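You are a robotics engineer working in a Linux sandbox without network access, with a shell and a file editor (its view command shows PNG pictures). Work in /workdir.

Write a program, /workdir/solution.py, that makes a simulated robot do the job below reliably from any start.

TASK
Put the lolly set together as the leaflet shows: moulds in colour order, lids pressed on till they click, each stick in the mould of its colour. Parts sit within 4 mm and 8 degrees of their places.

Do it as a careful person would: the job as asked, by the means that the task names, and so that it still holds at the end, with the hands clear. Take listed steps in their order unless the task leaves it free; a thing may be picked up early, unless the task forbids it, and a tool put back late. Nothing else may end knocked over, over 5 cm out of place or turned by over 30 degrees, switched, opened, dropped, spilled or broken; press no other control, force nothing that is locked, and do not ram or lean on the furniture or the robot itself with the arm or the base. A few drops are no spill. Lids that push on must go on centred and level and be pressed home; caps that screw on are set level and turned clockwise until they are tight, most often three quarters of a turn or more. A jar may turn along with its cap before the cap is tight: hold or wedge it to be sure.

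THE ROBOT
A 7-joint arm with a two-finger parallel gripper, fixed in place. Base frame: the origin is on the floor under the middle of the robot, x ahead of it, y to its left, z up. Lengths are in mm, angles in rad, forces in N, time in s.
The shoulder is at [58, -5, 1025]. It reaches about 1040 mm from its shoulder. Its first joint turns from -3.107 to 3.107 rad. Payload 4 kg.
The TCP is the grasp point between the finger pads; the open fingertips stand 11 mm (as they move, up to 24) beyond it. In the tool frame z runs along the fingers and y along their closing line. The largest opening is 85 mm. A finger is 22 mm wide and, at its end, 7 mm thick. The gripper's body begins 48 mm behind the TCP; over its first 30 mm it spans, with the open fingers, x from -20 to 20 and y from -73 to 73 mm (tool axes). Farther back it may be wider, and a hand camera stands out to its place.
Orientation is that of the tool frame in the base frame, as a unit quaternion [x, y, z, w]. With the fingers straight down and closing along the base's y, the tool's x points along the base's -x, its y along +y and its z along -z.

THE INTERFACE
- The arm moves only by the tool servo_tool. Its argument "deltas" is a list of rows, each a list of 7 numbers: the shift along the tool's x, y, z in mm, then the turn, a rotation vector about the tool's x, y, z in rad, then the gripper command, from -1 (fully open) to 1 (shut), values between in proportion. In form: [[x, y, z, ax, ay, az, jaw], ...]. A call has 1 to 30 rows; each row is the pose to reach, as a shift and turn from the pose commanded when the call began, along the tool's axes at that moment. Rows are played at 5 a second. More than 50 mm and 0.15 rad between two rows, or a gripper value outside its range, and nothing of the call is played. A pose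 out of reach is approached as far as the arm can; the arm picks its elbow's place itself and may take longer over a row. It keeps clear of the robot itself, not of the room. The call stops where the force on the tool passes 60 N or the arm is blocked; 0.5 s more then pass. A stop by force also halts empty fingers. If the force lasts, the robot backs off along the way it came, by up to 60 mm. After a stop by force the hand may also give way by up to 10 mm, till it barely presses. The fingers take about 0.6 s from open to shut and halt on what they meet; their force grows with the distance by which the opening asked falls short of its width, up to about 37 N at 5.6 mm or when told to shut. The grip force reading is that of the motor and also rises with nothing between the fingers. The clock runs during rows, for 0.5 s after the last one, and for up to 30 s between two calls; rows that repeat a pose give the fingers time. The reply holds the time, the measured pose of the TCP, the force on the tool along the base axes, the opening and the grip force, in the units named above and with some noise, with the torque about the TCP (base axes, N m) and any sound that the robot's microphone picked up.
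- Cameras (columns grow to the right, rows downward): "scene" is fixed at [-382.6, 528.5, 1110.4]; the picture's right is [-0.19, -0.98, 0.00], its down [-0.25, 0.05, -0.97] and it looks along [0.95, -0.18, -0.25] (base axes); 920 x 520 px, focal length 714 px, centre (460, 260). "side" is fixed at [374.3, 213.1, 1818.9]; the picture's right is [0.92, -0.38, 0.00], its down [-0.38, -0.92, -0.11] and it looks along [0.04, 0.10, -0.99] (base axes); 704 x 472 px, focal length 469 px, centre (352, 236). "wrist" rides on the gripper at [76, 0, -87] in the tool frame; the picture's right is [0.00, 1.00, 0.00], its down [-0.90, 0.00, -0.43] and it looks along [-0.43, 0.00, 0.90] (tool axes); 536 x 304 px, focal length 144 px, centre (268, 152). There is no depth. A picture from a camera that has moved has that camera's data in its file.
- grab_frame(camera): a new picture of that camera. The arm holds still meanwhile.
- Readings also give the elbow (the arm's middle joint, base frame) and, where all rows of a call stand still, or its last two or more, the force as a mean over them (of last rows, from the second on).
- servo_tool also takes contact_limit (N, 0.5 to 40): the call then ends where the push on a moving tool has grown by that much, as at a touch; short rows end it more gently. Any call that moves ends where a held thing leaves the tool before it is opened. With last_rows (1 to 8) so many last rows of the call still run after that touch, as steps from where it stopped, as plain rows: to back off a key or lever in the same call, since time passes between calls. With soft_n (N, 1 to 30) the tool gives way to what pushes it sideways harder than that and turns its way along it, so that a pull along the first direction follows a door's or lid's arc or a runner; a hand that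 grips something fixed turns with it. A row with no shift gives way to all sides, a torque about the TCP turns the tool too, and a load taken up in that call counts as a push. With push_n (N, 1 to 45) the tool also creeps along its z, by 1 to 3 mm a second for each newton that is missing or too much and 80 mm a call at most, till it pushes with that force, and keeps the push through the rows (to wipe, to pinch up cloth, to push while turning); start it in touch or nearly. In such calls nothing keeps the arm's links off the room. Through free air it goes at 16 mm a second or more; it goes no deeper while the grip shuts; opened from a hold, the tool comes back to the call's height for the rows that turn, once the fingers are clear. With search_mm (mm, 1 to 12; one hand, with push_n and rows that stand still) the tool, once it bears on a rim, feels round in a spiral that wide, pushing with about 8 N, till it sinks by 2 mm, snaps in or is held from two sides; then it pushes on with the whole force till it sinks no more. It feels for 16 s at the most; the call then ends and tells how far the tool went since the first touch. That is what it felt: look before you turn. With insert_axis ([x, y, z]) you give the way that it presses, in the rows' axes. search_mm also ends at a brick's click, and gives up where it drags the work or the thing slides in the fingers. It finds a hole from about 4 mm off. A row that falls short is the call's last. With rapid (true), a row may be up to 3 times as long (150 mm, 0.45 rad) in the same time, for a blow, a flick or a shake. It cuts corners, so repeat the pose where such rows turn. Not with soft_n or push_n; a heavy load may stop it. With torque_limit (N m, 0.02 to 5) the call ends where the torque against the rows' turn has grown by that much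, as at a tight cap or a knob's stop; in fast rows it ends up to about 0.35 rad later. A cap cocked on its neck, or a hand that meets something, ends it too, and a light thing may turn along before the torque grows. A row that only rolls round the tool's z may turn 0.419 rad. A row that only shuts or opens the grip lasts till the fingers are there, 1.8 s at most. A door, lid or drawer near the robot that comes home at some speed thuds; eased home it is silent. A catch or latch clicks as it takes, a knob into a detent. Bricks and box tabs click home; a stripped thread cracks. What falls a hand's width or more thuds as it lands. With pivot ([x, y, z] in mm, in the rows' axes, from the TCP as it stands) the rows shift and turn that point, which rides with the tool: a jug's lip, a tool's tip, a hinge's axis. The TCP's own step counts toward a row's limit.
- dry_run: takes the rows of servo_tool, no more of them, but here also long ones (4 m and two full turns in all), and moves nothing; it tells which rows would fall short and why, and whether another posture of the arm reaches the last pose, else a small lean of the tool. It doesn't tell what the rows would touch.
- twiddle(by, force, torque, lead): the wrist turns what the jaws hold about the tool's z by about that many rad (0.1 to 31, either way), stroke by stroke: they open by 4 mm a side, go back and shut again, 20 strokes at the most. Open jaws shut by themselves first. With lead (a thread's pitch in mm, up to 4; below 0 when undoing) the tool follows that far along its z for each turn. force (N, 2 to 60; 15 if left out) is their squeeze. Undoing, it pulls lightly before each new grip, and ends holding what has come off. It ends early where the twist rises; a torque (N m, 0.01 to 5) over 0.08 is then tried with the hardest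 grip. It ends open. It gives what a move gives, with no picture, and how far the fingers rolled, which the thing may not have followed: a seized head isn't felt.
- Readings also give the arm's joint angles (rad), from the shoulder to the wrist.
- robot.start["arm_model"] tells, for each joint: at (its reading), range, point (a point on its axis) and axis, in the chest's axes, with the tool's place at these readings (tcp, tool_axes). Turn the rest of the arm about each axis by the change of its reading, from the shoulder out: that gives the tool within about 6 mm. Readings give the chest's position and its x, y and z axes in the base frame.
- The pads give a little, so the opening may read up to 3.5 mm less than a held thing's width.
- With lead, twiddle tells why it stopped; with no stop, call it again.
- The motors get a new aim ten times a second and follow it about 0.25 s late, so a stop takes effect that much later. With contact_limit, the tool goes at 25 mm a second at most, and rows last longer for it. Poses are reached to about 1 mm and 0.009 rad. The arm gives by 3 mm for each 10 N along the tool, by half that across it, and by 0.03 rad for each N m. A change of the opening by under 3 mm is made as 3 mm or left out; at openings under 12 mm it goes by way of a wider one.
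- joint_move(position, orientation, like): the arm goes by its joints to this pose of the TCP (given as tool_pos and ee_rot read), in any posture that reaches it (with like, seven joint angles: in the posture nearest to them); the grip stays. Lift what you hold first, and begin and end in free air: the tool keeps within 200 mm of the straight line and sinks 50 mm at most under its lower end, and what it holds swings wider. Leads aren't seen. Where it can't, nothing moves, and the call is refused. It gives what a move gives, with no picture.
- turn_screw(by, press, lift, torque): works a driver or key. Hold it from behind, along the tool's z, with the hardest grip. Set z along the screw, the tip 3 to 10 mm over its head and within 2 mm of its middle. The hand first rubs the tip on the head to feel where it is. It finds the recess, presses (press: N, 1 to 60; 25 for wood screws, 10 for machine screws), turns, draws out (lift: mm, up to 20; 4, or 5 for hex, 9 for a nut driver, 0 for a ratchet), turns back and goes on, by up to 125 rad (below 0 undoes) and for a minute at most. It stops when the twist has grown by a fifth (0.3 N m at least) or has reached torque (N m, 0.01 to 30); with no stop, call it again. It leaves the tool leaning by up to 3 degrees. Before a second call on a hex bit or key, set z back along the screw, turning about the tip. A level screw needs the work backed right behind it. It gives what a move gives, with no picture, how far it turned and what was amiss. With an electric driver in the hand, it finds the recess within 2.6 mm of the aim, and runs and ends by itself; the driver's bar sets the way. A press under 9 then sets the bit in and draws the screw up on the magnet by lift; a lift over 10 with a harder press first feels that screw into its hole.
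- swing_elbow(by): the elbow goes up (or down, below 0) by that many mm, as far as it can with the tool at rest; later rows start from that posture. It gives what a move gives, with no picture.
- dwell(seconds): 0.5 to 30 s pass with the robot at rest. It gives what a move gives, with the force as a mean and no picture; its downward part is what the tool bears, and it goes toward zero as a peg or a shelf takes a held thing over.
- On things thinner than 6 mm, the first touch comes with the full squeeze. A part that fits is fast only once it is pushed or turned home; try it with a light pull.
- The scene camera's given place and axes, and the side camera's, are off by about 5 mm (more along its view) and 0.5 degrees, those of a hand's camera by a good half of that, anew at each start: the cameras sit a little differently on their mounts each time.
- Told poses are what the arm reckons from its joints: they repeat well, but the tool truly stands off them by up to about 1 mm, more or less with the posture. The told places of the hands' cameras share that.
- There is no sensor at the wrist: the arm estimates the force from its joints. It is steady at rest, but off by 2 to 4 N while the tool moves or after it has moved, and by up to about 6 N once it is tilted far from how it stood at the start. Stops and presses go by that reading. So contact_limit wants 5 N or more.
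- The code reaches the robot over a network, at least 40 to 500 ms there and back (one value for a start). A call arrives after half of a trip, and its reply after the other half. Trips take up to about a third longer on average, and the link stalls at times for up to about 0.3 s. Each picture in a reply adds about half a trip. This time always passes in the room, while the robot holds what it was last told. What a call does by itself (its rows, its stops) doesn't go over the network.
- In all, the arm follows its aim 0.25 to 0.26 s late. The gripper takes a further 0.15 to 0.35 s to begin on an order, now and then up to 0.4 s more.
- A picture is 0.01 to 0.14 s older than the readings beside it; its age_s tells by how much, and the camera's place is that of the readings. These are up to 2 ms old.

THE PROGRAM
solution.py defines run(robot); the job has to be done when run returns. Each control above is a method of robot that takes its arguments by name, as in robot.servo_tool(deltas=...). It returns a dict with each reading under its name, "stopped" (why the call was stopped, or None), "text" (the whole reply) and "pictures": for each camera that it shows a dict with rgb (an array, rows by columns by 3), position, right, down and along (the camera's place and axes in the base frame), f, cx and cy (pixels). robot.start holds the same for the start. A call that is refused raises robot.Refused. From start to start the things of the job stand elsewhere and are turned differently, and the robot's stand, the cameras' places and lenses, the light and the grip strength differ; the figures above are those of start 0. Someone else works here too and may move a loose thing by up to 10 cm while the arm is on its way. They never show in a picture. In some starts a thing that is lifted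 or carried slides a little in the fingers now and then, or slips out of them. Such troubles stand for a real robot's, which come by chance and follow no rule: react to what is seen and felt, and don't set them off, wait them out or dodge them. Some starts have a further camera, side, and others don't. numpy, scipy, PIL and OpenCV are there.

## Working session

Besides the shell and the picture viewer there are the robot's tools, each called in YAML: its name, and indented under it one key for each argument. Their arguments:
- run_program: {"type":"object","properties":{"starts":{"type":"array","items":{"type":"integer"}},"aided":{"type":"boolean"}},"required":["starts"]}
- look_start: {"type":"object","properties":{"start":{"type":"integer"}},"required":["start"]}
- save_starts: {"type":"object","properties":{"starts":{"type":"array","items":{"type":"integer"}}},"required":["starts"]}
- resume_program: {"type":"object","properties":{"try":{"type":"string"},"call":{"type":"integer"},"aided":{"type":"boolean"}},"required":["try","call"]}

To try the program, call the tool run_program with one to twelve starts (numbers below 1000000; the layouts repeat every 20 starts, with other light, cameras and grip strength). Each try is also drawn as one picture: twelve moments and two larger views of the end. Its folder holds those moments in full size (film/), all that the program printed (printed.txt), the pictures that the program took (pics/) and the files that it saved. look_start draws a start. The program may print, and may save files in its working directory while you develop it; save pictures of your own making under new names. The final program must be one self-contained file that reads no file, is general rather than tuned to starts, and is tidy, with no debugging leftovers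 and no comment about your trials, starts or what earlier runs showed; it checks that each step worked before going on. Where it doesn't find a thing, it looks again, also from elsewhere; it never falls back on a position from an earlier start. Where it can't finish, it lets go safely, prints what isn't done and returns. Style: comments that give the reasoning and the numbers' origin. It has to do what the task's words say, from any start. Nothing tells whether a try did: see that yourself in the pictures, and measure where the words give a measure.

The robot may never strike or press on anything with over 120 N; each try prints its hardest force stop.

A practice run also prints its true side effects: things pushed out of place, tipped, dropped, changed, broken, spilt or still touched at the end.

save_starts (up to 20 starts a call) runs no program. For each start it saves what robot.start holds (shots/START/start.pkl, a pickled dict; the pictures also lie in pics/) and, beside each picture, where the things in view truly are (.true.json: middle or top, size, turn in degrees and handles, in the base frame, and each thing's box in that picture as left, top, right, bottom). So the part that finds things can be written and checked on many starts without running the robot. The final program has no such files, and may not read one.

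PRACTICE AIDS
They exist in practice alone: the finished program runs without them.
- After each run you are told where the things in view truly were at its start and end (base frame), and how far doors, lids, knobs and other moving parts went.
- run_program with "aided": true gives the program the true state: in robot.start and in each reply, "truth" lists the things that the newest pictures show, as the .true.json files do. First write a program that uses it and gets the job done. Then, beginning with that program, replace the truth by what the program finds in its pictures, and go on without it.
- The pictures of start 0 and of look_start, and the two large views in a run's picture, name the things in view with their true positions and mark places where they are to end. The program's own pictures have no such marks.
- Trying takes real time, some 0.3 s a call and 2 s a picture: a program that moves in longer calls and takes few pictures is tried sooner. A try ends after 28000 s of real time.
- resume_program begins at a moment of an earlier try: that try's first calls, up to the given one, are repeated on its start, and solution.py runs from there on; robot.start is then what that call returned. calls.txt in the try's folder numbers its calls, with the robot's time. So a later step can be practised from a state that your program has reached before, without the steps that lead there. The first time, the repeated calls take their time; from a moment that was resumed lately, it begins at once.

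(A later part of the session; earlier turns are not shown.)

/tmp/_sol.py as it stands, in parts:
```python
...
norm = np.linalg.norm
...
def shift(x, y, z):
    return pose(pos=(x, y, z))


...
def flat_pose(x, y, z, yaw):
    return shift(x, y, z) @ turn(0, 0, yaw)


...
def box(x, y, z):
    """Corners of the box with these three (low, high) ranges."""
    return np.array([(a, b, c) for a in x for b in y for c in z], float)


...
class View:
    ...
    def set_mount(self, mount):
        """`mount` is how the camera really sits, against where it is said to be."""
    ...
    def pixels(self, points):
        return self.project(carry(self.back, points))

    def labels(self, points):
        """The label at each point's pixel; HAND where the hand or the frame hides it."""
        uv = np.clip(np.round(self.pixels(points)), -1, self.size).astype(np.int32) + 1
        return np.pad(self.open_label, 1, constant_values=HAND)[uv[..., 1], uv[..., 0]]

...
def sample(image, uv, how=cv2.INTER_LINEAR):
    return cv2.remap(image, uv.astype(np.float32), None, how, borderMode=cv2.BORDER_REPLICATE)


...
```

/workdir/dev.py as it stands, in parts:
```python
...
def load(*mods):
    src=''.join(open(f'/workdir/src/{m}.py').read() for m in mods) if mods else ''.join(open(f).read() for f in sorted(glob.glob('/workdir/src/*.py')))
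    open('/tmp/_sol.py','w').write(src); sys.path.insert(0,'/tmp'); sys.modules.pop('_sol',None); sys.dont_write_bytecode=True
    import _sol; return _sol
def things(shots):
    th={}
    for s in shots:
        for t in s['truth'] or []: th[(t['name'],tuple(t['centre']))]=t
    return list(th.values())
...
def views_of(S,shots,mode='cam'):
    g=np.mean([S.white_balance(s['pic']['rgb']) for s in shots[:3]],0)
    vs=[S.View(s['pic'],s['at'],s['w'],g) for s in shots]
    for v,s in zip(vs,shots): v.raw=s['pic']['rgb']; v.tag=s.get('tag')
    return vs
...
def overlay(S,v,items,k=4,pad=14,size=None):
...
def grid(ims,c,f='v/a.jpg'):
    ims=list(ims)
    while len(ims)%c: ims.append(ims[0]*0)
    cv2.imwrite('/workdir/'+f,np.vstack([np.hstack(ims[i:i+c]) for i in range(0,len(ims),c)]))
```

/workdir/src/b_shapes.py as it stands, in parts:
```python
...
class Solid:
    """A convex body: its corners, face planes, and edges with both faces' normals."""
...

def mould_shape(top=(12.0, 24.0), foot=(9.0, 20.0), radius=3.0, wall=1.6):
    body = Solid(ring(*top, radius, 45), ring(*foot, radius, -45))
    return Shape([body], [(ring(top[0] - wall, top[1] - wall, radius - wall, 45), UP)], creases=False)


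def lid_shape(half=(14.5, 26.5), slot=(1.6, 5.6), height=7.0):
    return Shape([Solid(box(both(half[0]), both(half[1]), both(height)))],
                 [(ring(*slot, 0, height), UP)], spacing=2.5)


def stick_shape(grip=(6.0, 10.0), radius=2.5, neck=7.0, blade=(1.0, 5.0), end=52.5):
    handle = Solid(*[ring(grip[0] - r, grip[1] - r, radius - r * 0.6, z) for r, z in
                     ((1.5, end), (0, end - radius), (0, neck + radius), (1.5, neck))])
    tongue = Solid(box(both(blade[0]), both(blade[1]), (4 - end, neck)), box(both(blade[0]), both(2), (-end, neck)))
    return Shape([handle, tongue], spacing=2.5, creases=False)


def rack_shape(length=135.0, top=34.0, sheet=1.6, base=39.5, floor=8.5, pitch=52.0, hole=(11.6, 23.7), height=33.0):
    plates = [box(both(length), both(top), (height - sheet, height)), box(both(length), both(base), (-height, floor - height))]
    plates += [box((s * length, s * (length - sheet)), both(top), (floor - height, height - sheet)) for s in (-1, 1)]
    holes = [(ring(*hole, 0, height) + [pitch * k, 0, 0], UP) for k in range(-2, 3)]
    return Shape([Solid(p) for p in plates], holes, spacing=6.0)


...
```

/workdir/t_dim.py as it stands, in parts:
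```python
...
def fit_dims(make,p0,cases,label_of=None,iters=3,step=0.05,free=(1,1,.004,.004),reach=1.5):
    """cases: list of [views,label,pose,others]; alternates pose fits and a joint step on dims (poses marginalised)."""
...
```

View /workdir/v/a.jpg

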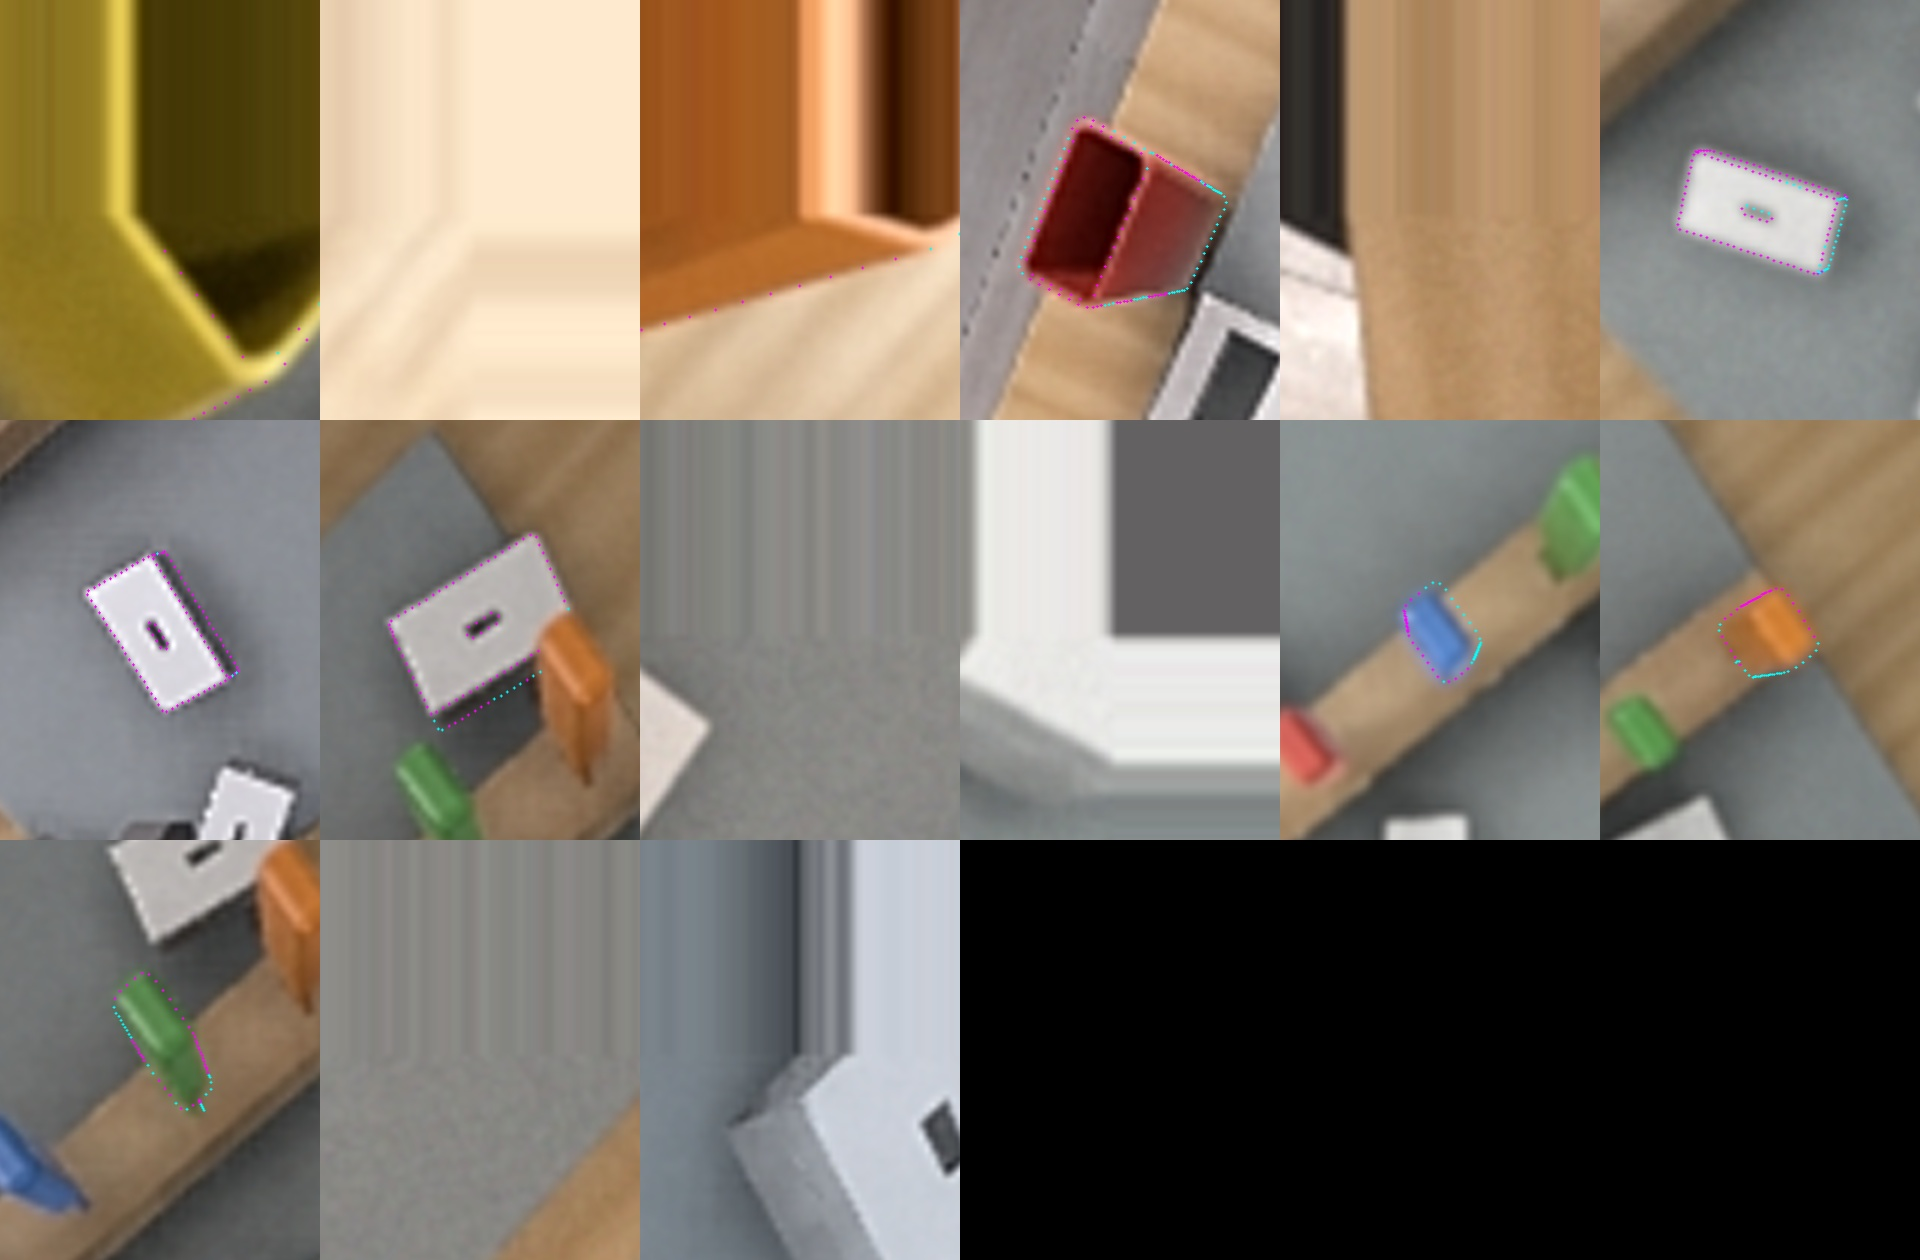

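```bash
cd /workdir && cat > t_dim4.py <<'EOF'
from t_dim import *
cal=pickle.load(open('cal.pkl','rb')); M,T=cal['runs/005_start0/shots.pkl']
sh=pickle.load(open('runs/008_start0/shots.pkl','rb')); vs=views_of(S,sh)
for v in vs: v.set_mount(M)
V=lambda *t:[v for v in vs if v.tag in t]
d=S.shift(-.3,1.5,-2); rack=[(T,S.rack_shape().solids)]
fp=lambda x,y,z,a:d@S.flat_pose(x,y,z,np.radians(a))
held=V('mould held')[0]
cs=[[V('mould above','mould around'),2,fp(355,533,793,-45),()],[V('mould left','mould in')[1:],2,fp(482,473,796,-117),rack],[V('mould held'),2,fp(355,533,917.5,-45),()],[V('mould over'),2,fp(482.4,473,916.5,-117),()]]
fit_dims(lambda p:S.mould_shape(p[:2],p[2:4],p[4],p[5]),[11.6,23.6,8,20,3,1.6],cs,iters=5,free=(1,.3,.004,.02))
ims=[overlay(S,v,[(S.mould_shape((11.6,23.6),(8,20),3,1.7),2,c[2],c[3])],6,size=(480,560)) for c in cs for v in c[0]][:4]
cs=[[V('lid above','lid around'),5,fp(613,112,755,-113),()],[V('lid held'),5,fp(613.2,112.4,945,-113),()],[V('lid left')[1:],5,fp(482,473,839,-117),()]]
fit_dims(lambda p:S.lid_shape(p[:2],p[2:4],p[4]),[14.5,26.5,2.1,6,6.8],cs,iters=4,free=(1,.3,.004,.02))
ims+=[overlay(S,v,[(S.lid_shape((14.6,26.6),(2.1,6),6.8),5,c[2],c[3])],6,size=(480,560)) for c in cs for v in c[0]][:4]
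cs=[[V('stick above','stick around'),2,fp(681,292,800.5,-45),[(fp(681,292,800,-45),[S.Solid(S.box((-30,30),(-12,12),(-53,-22)))])]],[V('stick held'),2,fp(680,292,913.5,-45),()],[V('stick near'),2,fp(482,474,913.8,-117),()],[V('stick left'),2,fp(482,474,839,-118),[(fp(482,473,839,-117),S.lid_shape().solids),(fp(482,473,796,-117),S.mould_shape().solids)]]]
fit_dims(lambda p:S.stick_shape(p[:2],p[2],p[3],p[4:6]),[5.7,9.7,2.8,8,1.2,5],cs,iters=4,free=(1,.3,.02,.03))
ims+=[overlay(S,v,[(S.stick_shape((5.7,9.7),2.8,8,(1.2,5)),2,c[2],c[3])],6,size=(480,560)) for c in cs for v in c[0]][:4]
grid(ims,4)
EOF
python3 t_dim4.py
```

```text
[11.86 23.69  7.65 20.27  3.74  2.01] sup 0.570
[11.98 23.8   7.6  20.56  4.25  2.21] sup 0.606
[12.05 23.9   7.5  20.89  4.85  2.4 ] sup 0.603
[12.08 23.98  7.37 21.11  5.23  2.52] sup 0.625
[12.11 24.04  7.29 21.23  5.47  2.64] sup 0.640
sigma [0.11 0.12 0.32 0.31 0.35 0.12]
[14.66 26.65  1.8   6.12  6.84] sup 0.776
[14.64 26.61  1.85  6.11  6.83] sup 0.785
[14.64 26.61  1.86  6.11  6.81] sup 0.792
[14.65 26.62  1.86  6.09  6.81] sup 0.790
sigma [0.09 0.09 0.13 0.24 0.13]
[5.49 9.41 3.   7.76 1.76 5.01] sup 0.513
[5.49 9.3  2.98 7.28 2.04 5.24] sup 0.614
[5.51 9.25 2.99 7.08 2.06 5.38] sup 0.620
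[5.51 9.19 3.   6.94 2.07 5.45] sup 0.625
sigma [0.09 0.44 0.36 1.12 0.19 1.09]
```

View /workdir/v/a.jpg

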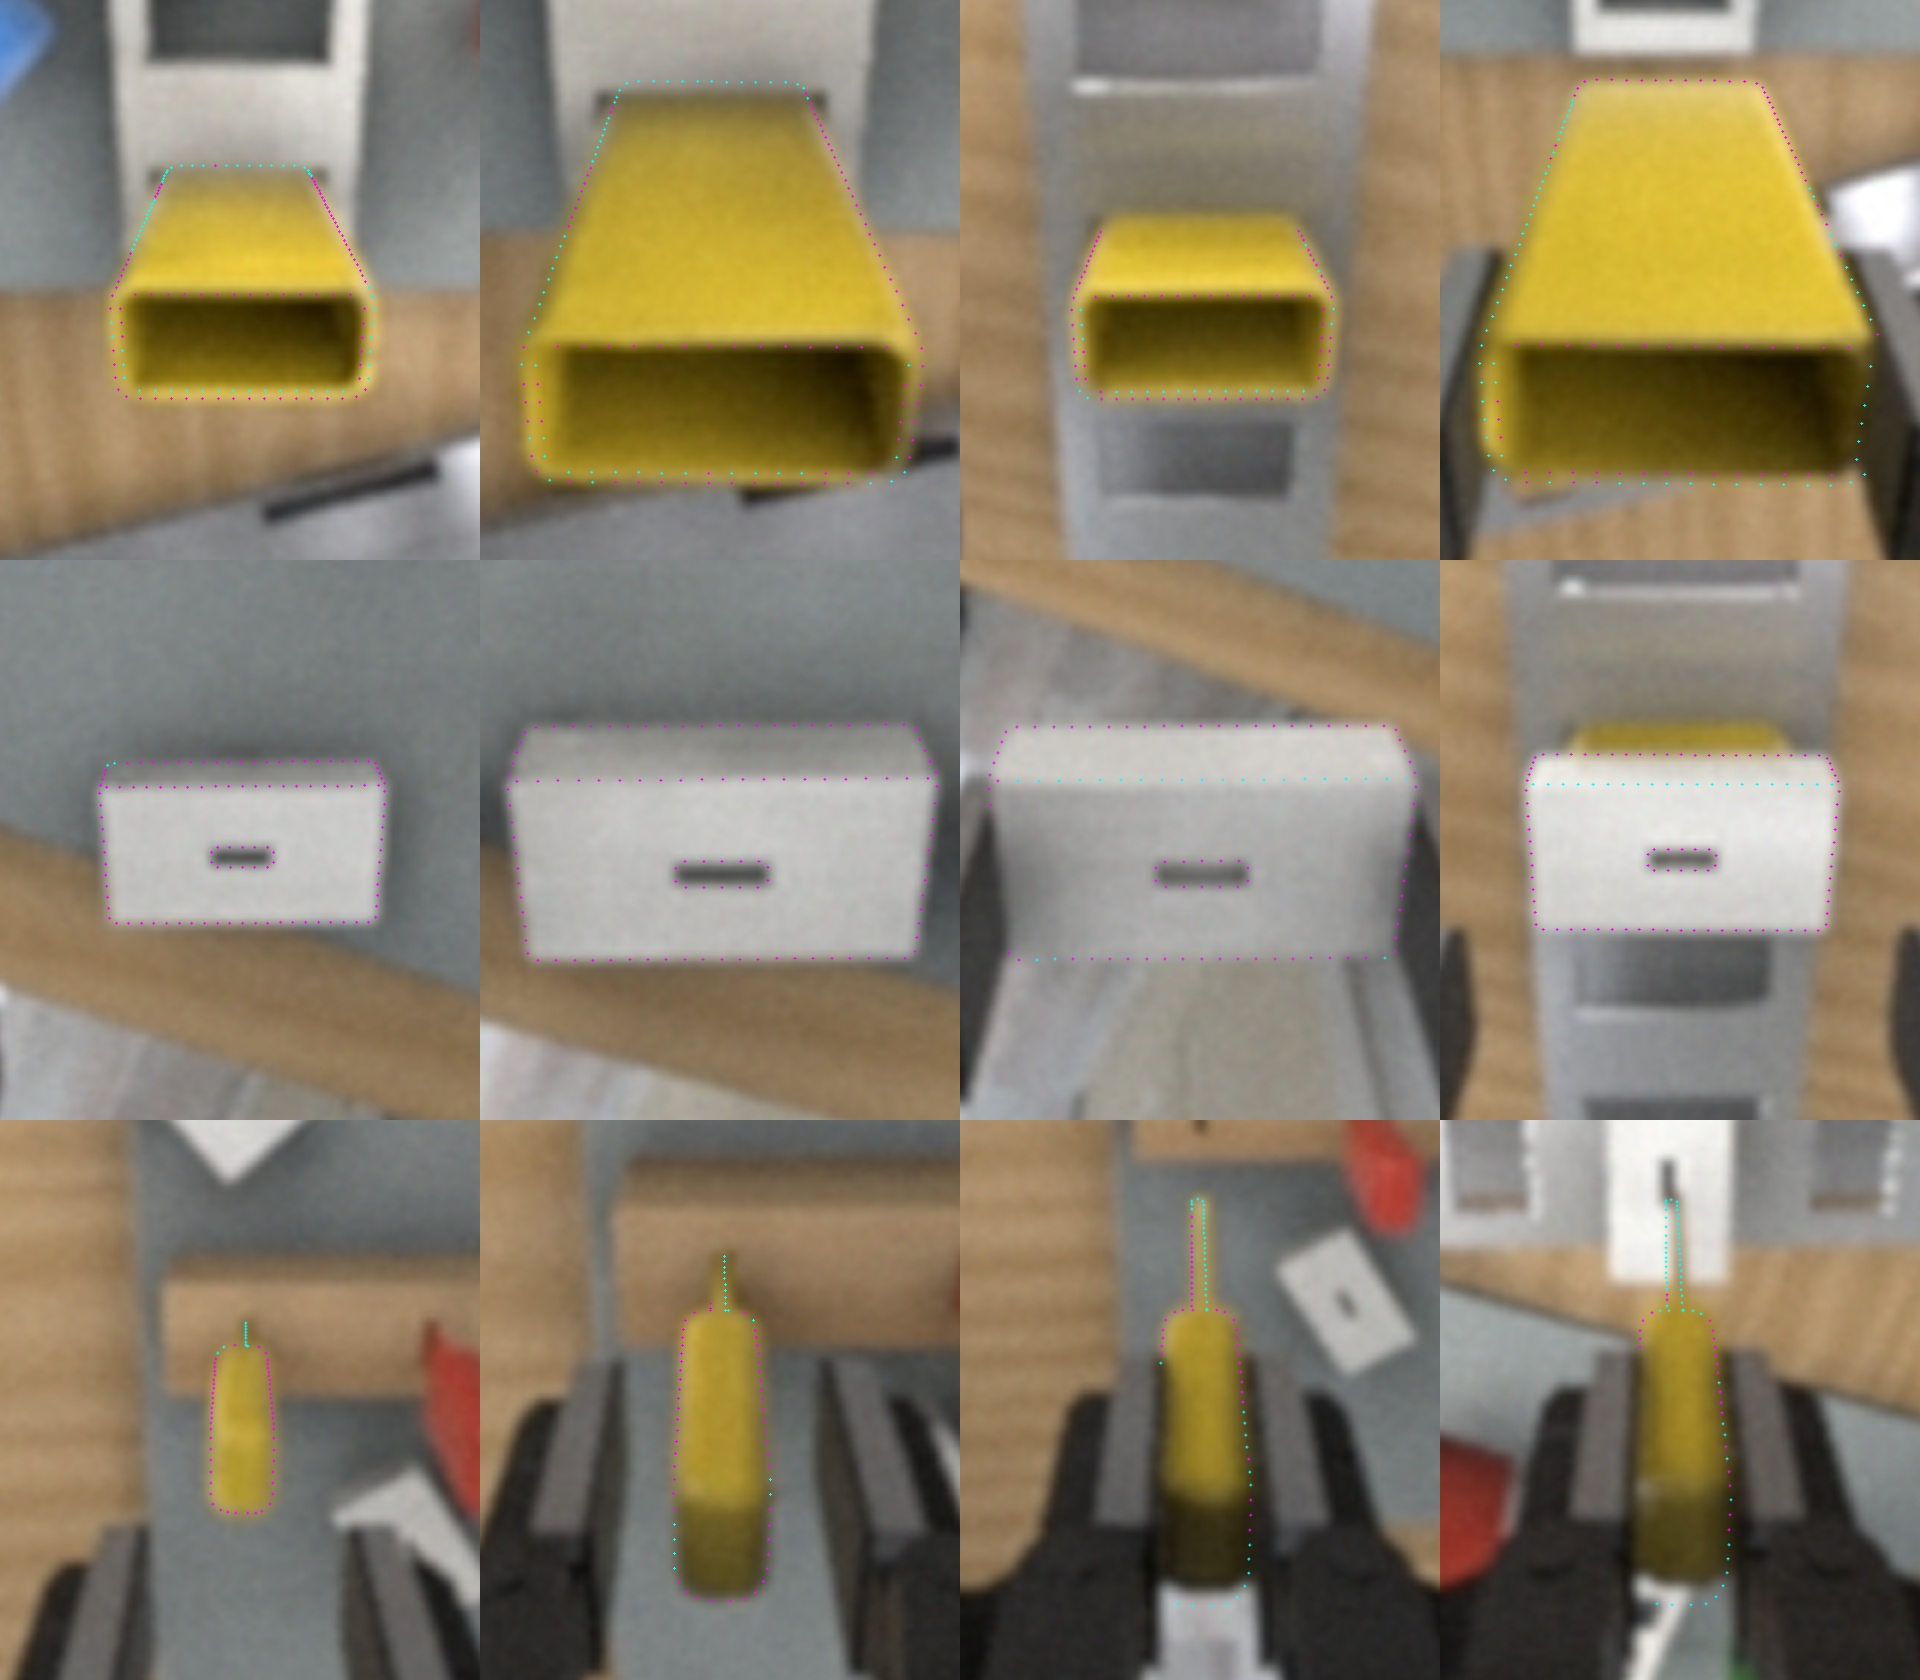

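```bash
cd /workdir && sed -i 's/top=(12.0, 24.0), foot=(9.0, 20.0), radius=3.0, wall=1.6/top=(11.8, 23.8), foot=(8.0, 20.0), radius=4.0, wall=2.1/; s/half=(14.5, 26.5), slot=(1.6, 5.6), height=7.0/half=(14.65, 26.63), slot=(1.9, 6.1), height=6.8/; s/grip=(6.0, 10.0), radius=2.5, neck=7.0, blade=(1.0, 5.0)/grip=(5.6, 9.6), radius=3.0, neck=7.5, blade=(1.4, 5.0)/' src/b_shapes.py && python3 - <<'EOF'
from dev import *; S=load('a_geom','b_shapes','c_vision')
cal=pickle.load(open('cal.pkl','rb')); ims=[]
for fn in ['runs/005_start0/shots.pkl','runs/006_start6/shots.pkl','runs/006_start17/shots.pkl']:
    M,T=cal[fn]; sh=pickle.load(open(fn,'rb')); vs=views_of(S,sh)
    for v in vs: v.set_mount(M)
    xs,ys=np.meshgrid(np.arange(50,1100,1.7),np.arange(900,-150,-1.7))
    for dz in (0,20):
        P=np.dstack([xs,ys,xs*0+T[2,3]-33+dz]); acc=0;W=1e-6
        for v in vs[:6]:
            w=(v.labels(P)!=S.HAND)/np.linalg.norm(P-v.eye[:3,3],axis=2)**2*1e5; acc=acc+S.sample(v.raw,v.pixels(P))*w[...,None]; W=W+w
        ims.append((acc/W[...,None]).astype(np.uint8)[:,:,::-1])
grid(ims[::2]+ims[1::2],3)
for k in range(20):
    st=pickle.load(open(f'shots/{k}/start.pkl','rb')); print(k,st['tool_pos'],end='; ')
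EOF
```

```text
0 [432.3, 157.3, 1069.0]; 1 [432.6, -182.9, 1070.9]; 2 [118.0, 444.2, 1048.6]; 3 [191.4, 431.2, 993.8]; 4 [267.5, 373.9, 1032.4]; 5 [458.9, 32.7, 1093.1]; 6 [350.3, 253.5, 1010.7]; 7 [282.9, 344.7, 1049.4]; 8 [447.3, -107.5, 1078.7]; 9 [512.5, 132.1, 1029.1]; 10 [378.8, 261.0, 1080.3]; 11 [455.8, 59.9, 1059.6]; 12 [322.6, 367.7, 1022.2]; 13 [87.9, 450.7, 1043.1]; 14 [189.6, 418.9, 1074.7]; 15 [457.4, 46.2, 1052.3]; 16 [403.0, 151.7, 1014.9]; 17 [135.7, 350.8, 1099.4]; 18 [395.0, 234.7, 1102.1]; 19 [457.9, 33.0, 1086.9]; 
```

View /workdir/v/a.jpg

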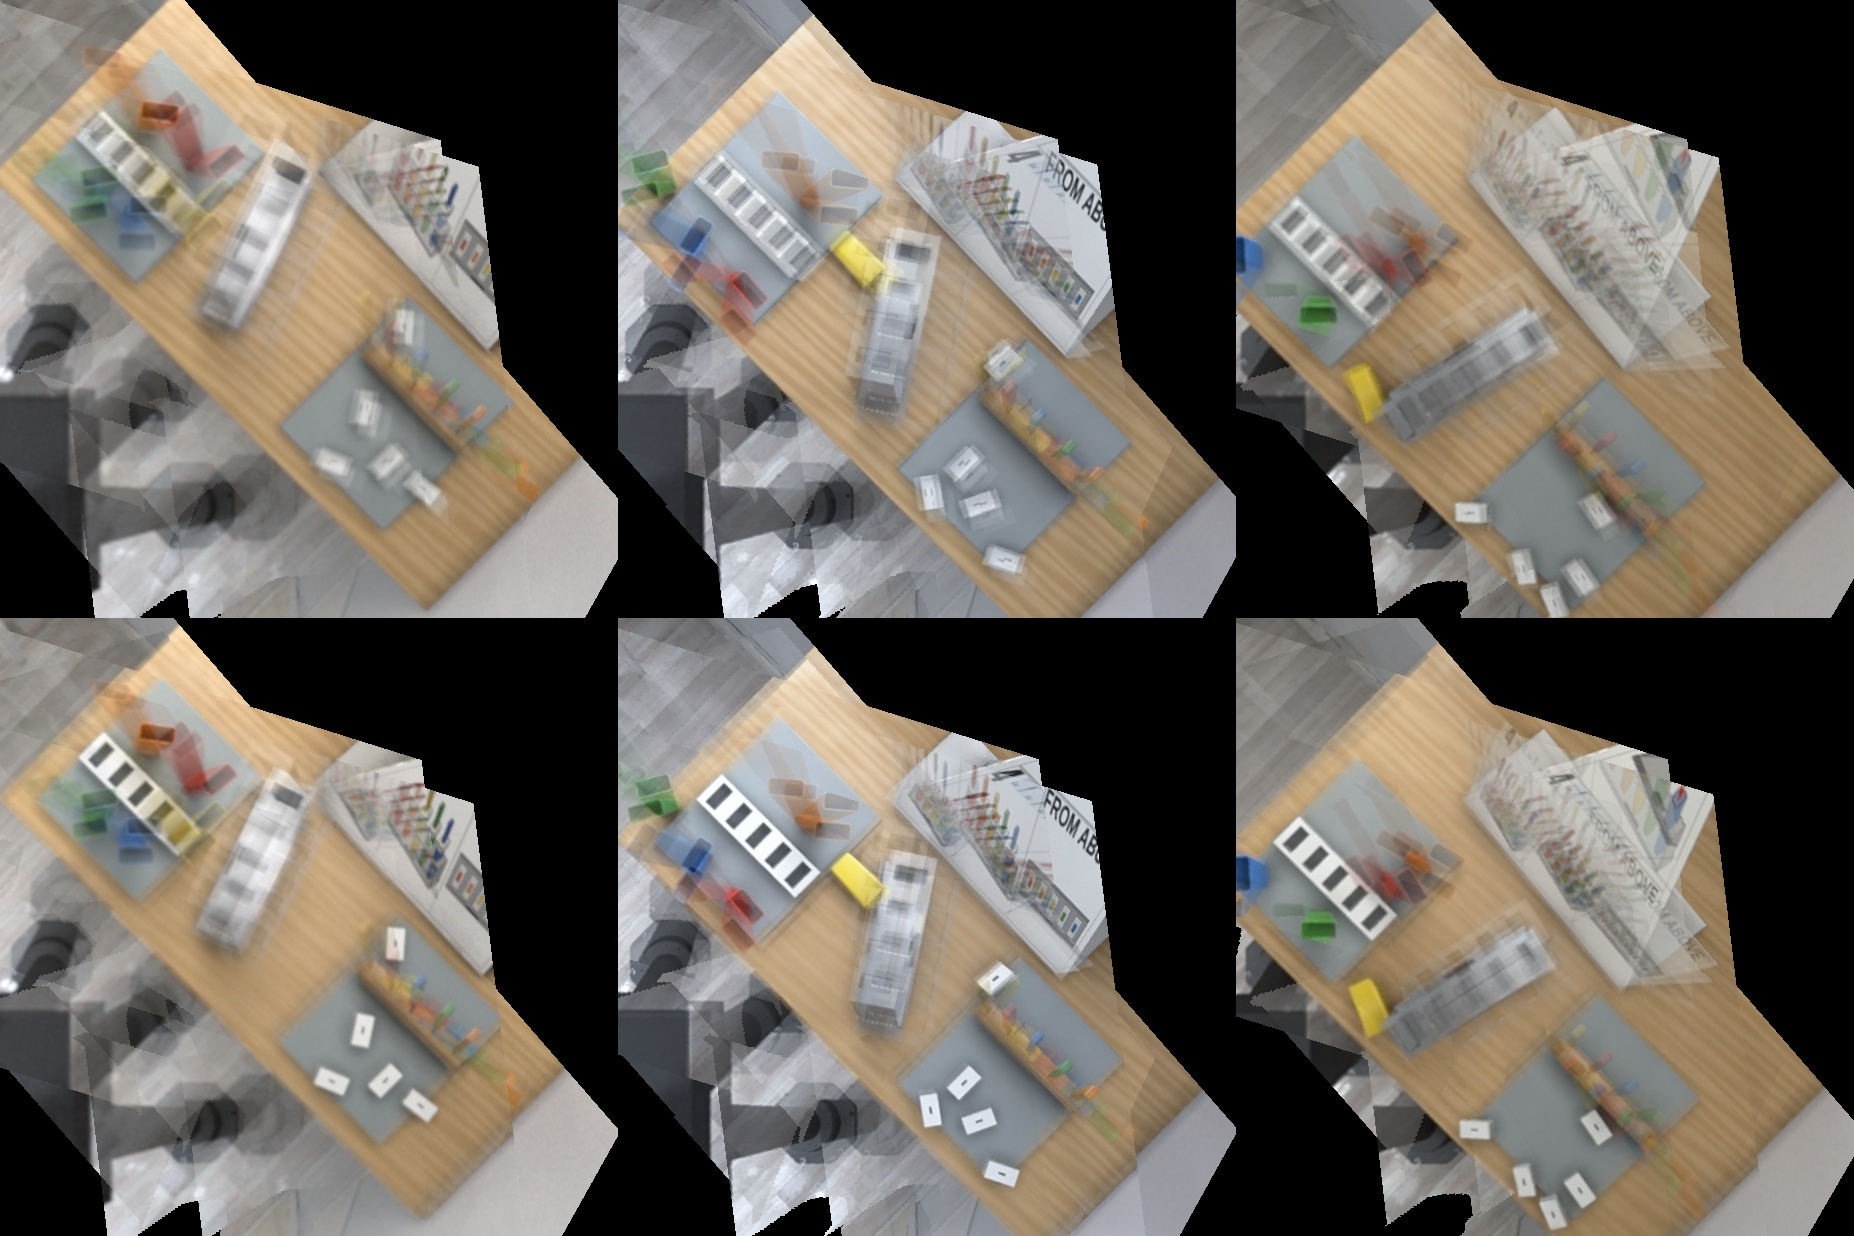

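```bash
cd /workdir && python3 - <<'EOF'
from dev import *; S=load('a_geom','b_shapes','c_vision')
st=pickle.load(open('shots/0/start.pkl','rb')); P=st['pictures']
def ray(c,u,v):
    p=P[c]; d=np.array(p['right'])*(u-p['cx'])/p['f']+np.array(p['down'])*(v-p['cy'])/p['f']+np.array(p['along']); return np.array(p['position']),d/np.linalg.norm(d)
def tri(a,b):
    A=0;B=0
    for o,d in (a,b): M=np.eye(3)-np.outer(d,d); A=A+M; B=B+M@o
    return np.linalg.solve(A,B)
def pl(r,z): return r[0]+r[1]*(z-r[0][2])/r[1][2]
TR=tri(ray('scene',385,128),ray('side',623,61)); BL=pl(ray('side',376,104),741); BR=pl(ray('side',560,180),741); TL=pl(ray('scene',187,147),TR[2])
print(TR,TL,BL,BR,np.linalg.norm(TR-TL),np.linalg.norm(BR-BL)); u=(BR-BL)/np.linalg.norm(BR-BL); n=np.cross([0,0,1],u); print((TR-BL)@u,(TR-BL)@n,(TL-BL)@u,(TL-BL)@n)
cal=pickle.load(open('cal.pkl','rb')); ims=[]
fn='runs/006_start6/shots.pkl'; M,T=cal[fn]; sh=pickle.load(open(fn,'rb')); vs=views_of(S,sh)
for v in vs: v.set_mount(M)
for (x0,y0,dz) in ((150,420,20),(600,20,38),(520,300,0)):
    s=0.5 if dz else 0.7
    xs,ys=np.meshgrid(np.arange(600)*s+x0,y0+np.arange(600)[::-1]*s)
    Q=np.dstack([xs,ys,xs*0+T[2,3]-33+dz]); acc=0;W=1e-6
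    for v in vs[:6]:
        w=(v.labels(Q)!=S.HAND)/np.linalg.norm(Q-v.eye[:3,3],axis=2)**4*1e10; acc=acc+S.sample(v.raw,v.pixels(Q))*w[...,None]; W=W+w
    ims.append((acc/W[...,None]).astype(np.uint8)[:,:,::-1])
a=cv2.imread('shots/0/pics/000_side.png')[0:240,360:660]; b=cv2.imread('shots/0/pics/000_scene.png')[110:350,170:470]
ims+=[cv2.resize(x,(600,480),interpolation=cv2.INTER_CUBIC) for x in (a,b)]; ims=[np.pad(i,((0,600-len(i)),(0,0),(0,0))) for i in ims]
grid(ims,3)
print([(t['name'],t['centre']) for t in things(sh) if 'stick' in t['name']])
EOF
```

```text
[ 986.2   403.77 1008.24] [ 692.53  713.58 1008.24] [594.7  593.01 741.  ] [920.75 256.72 741.  ] 426.880588779617 468.39250225001933
408.3845245122298 149.35428702970248 -18.468985234427166 154.1624357163716
[('red lolly stick', [714.0, 188.0, 800.0]), ('orange lolly stick', [814.0, 88.0, 800.0]), ('yellow lolly stick', [681.0, 221.0, 800.0]), ('green lolly stick', [782.0, 120.0, 800.0]), ('blue lolly stick', [748.0, 155.0, 800.0])]
```

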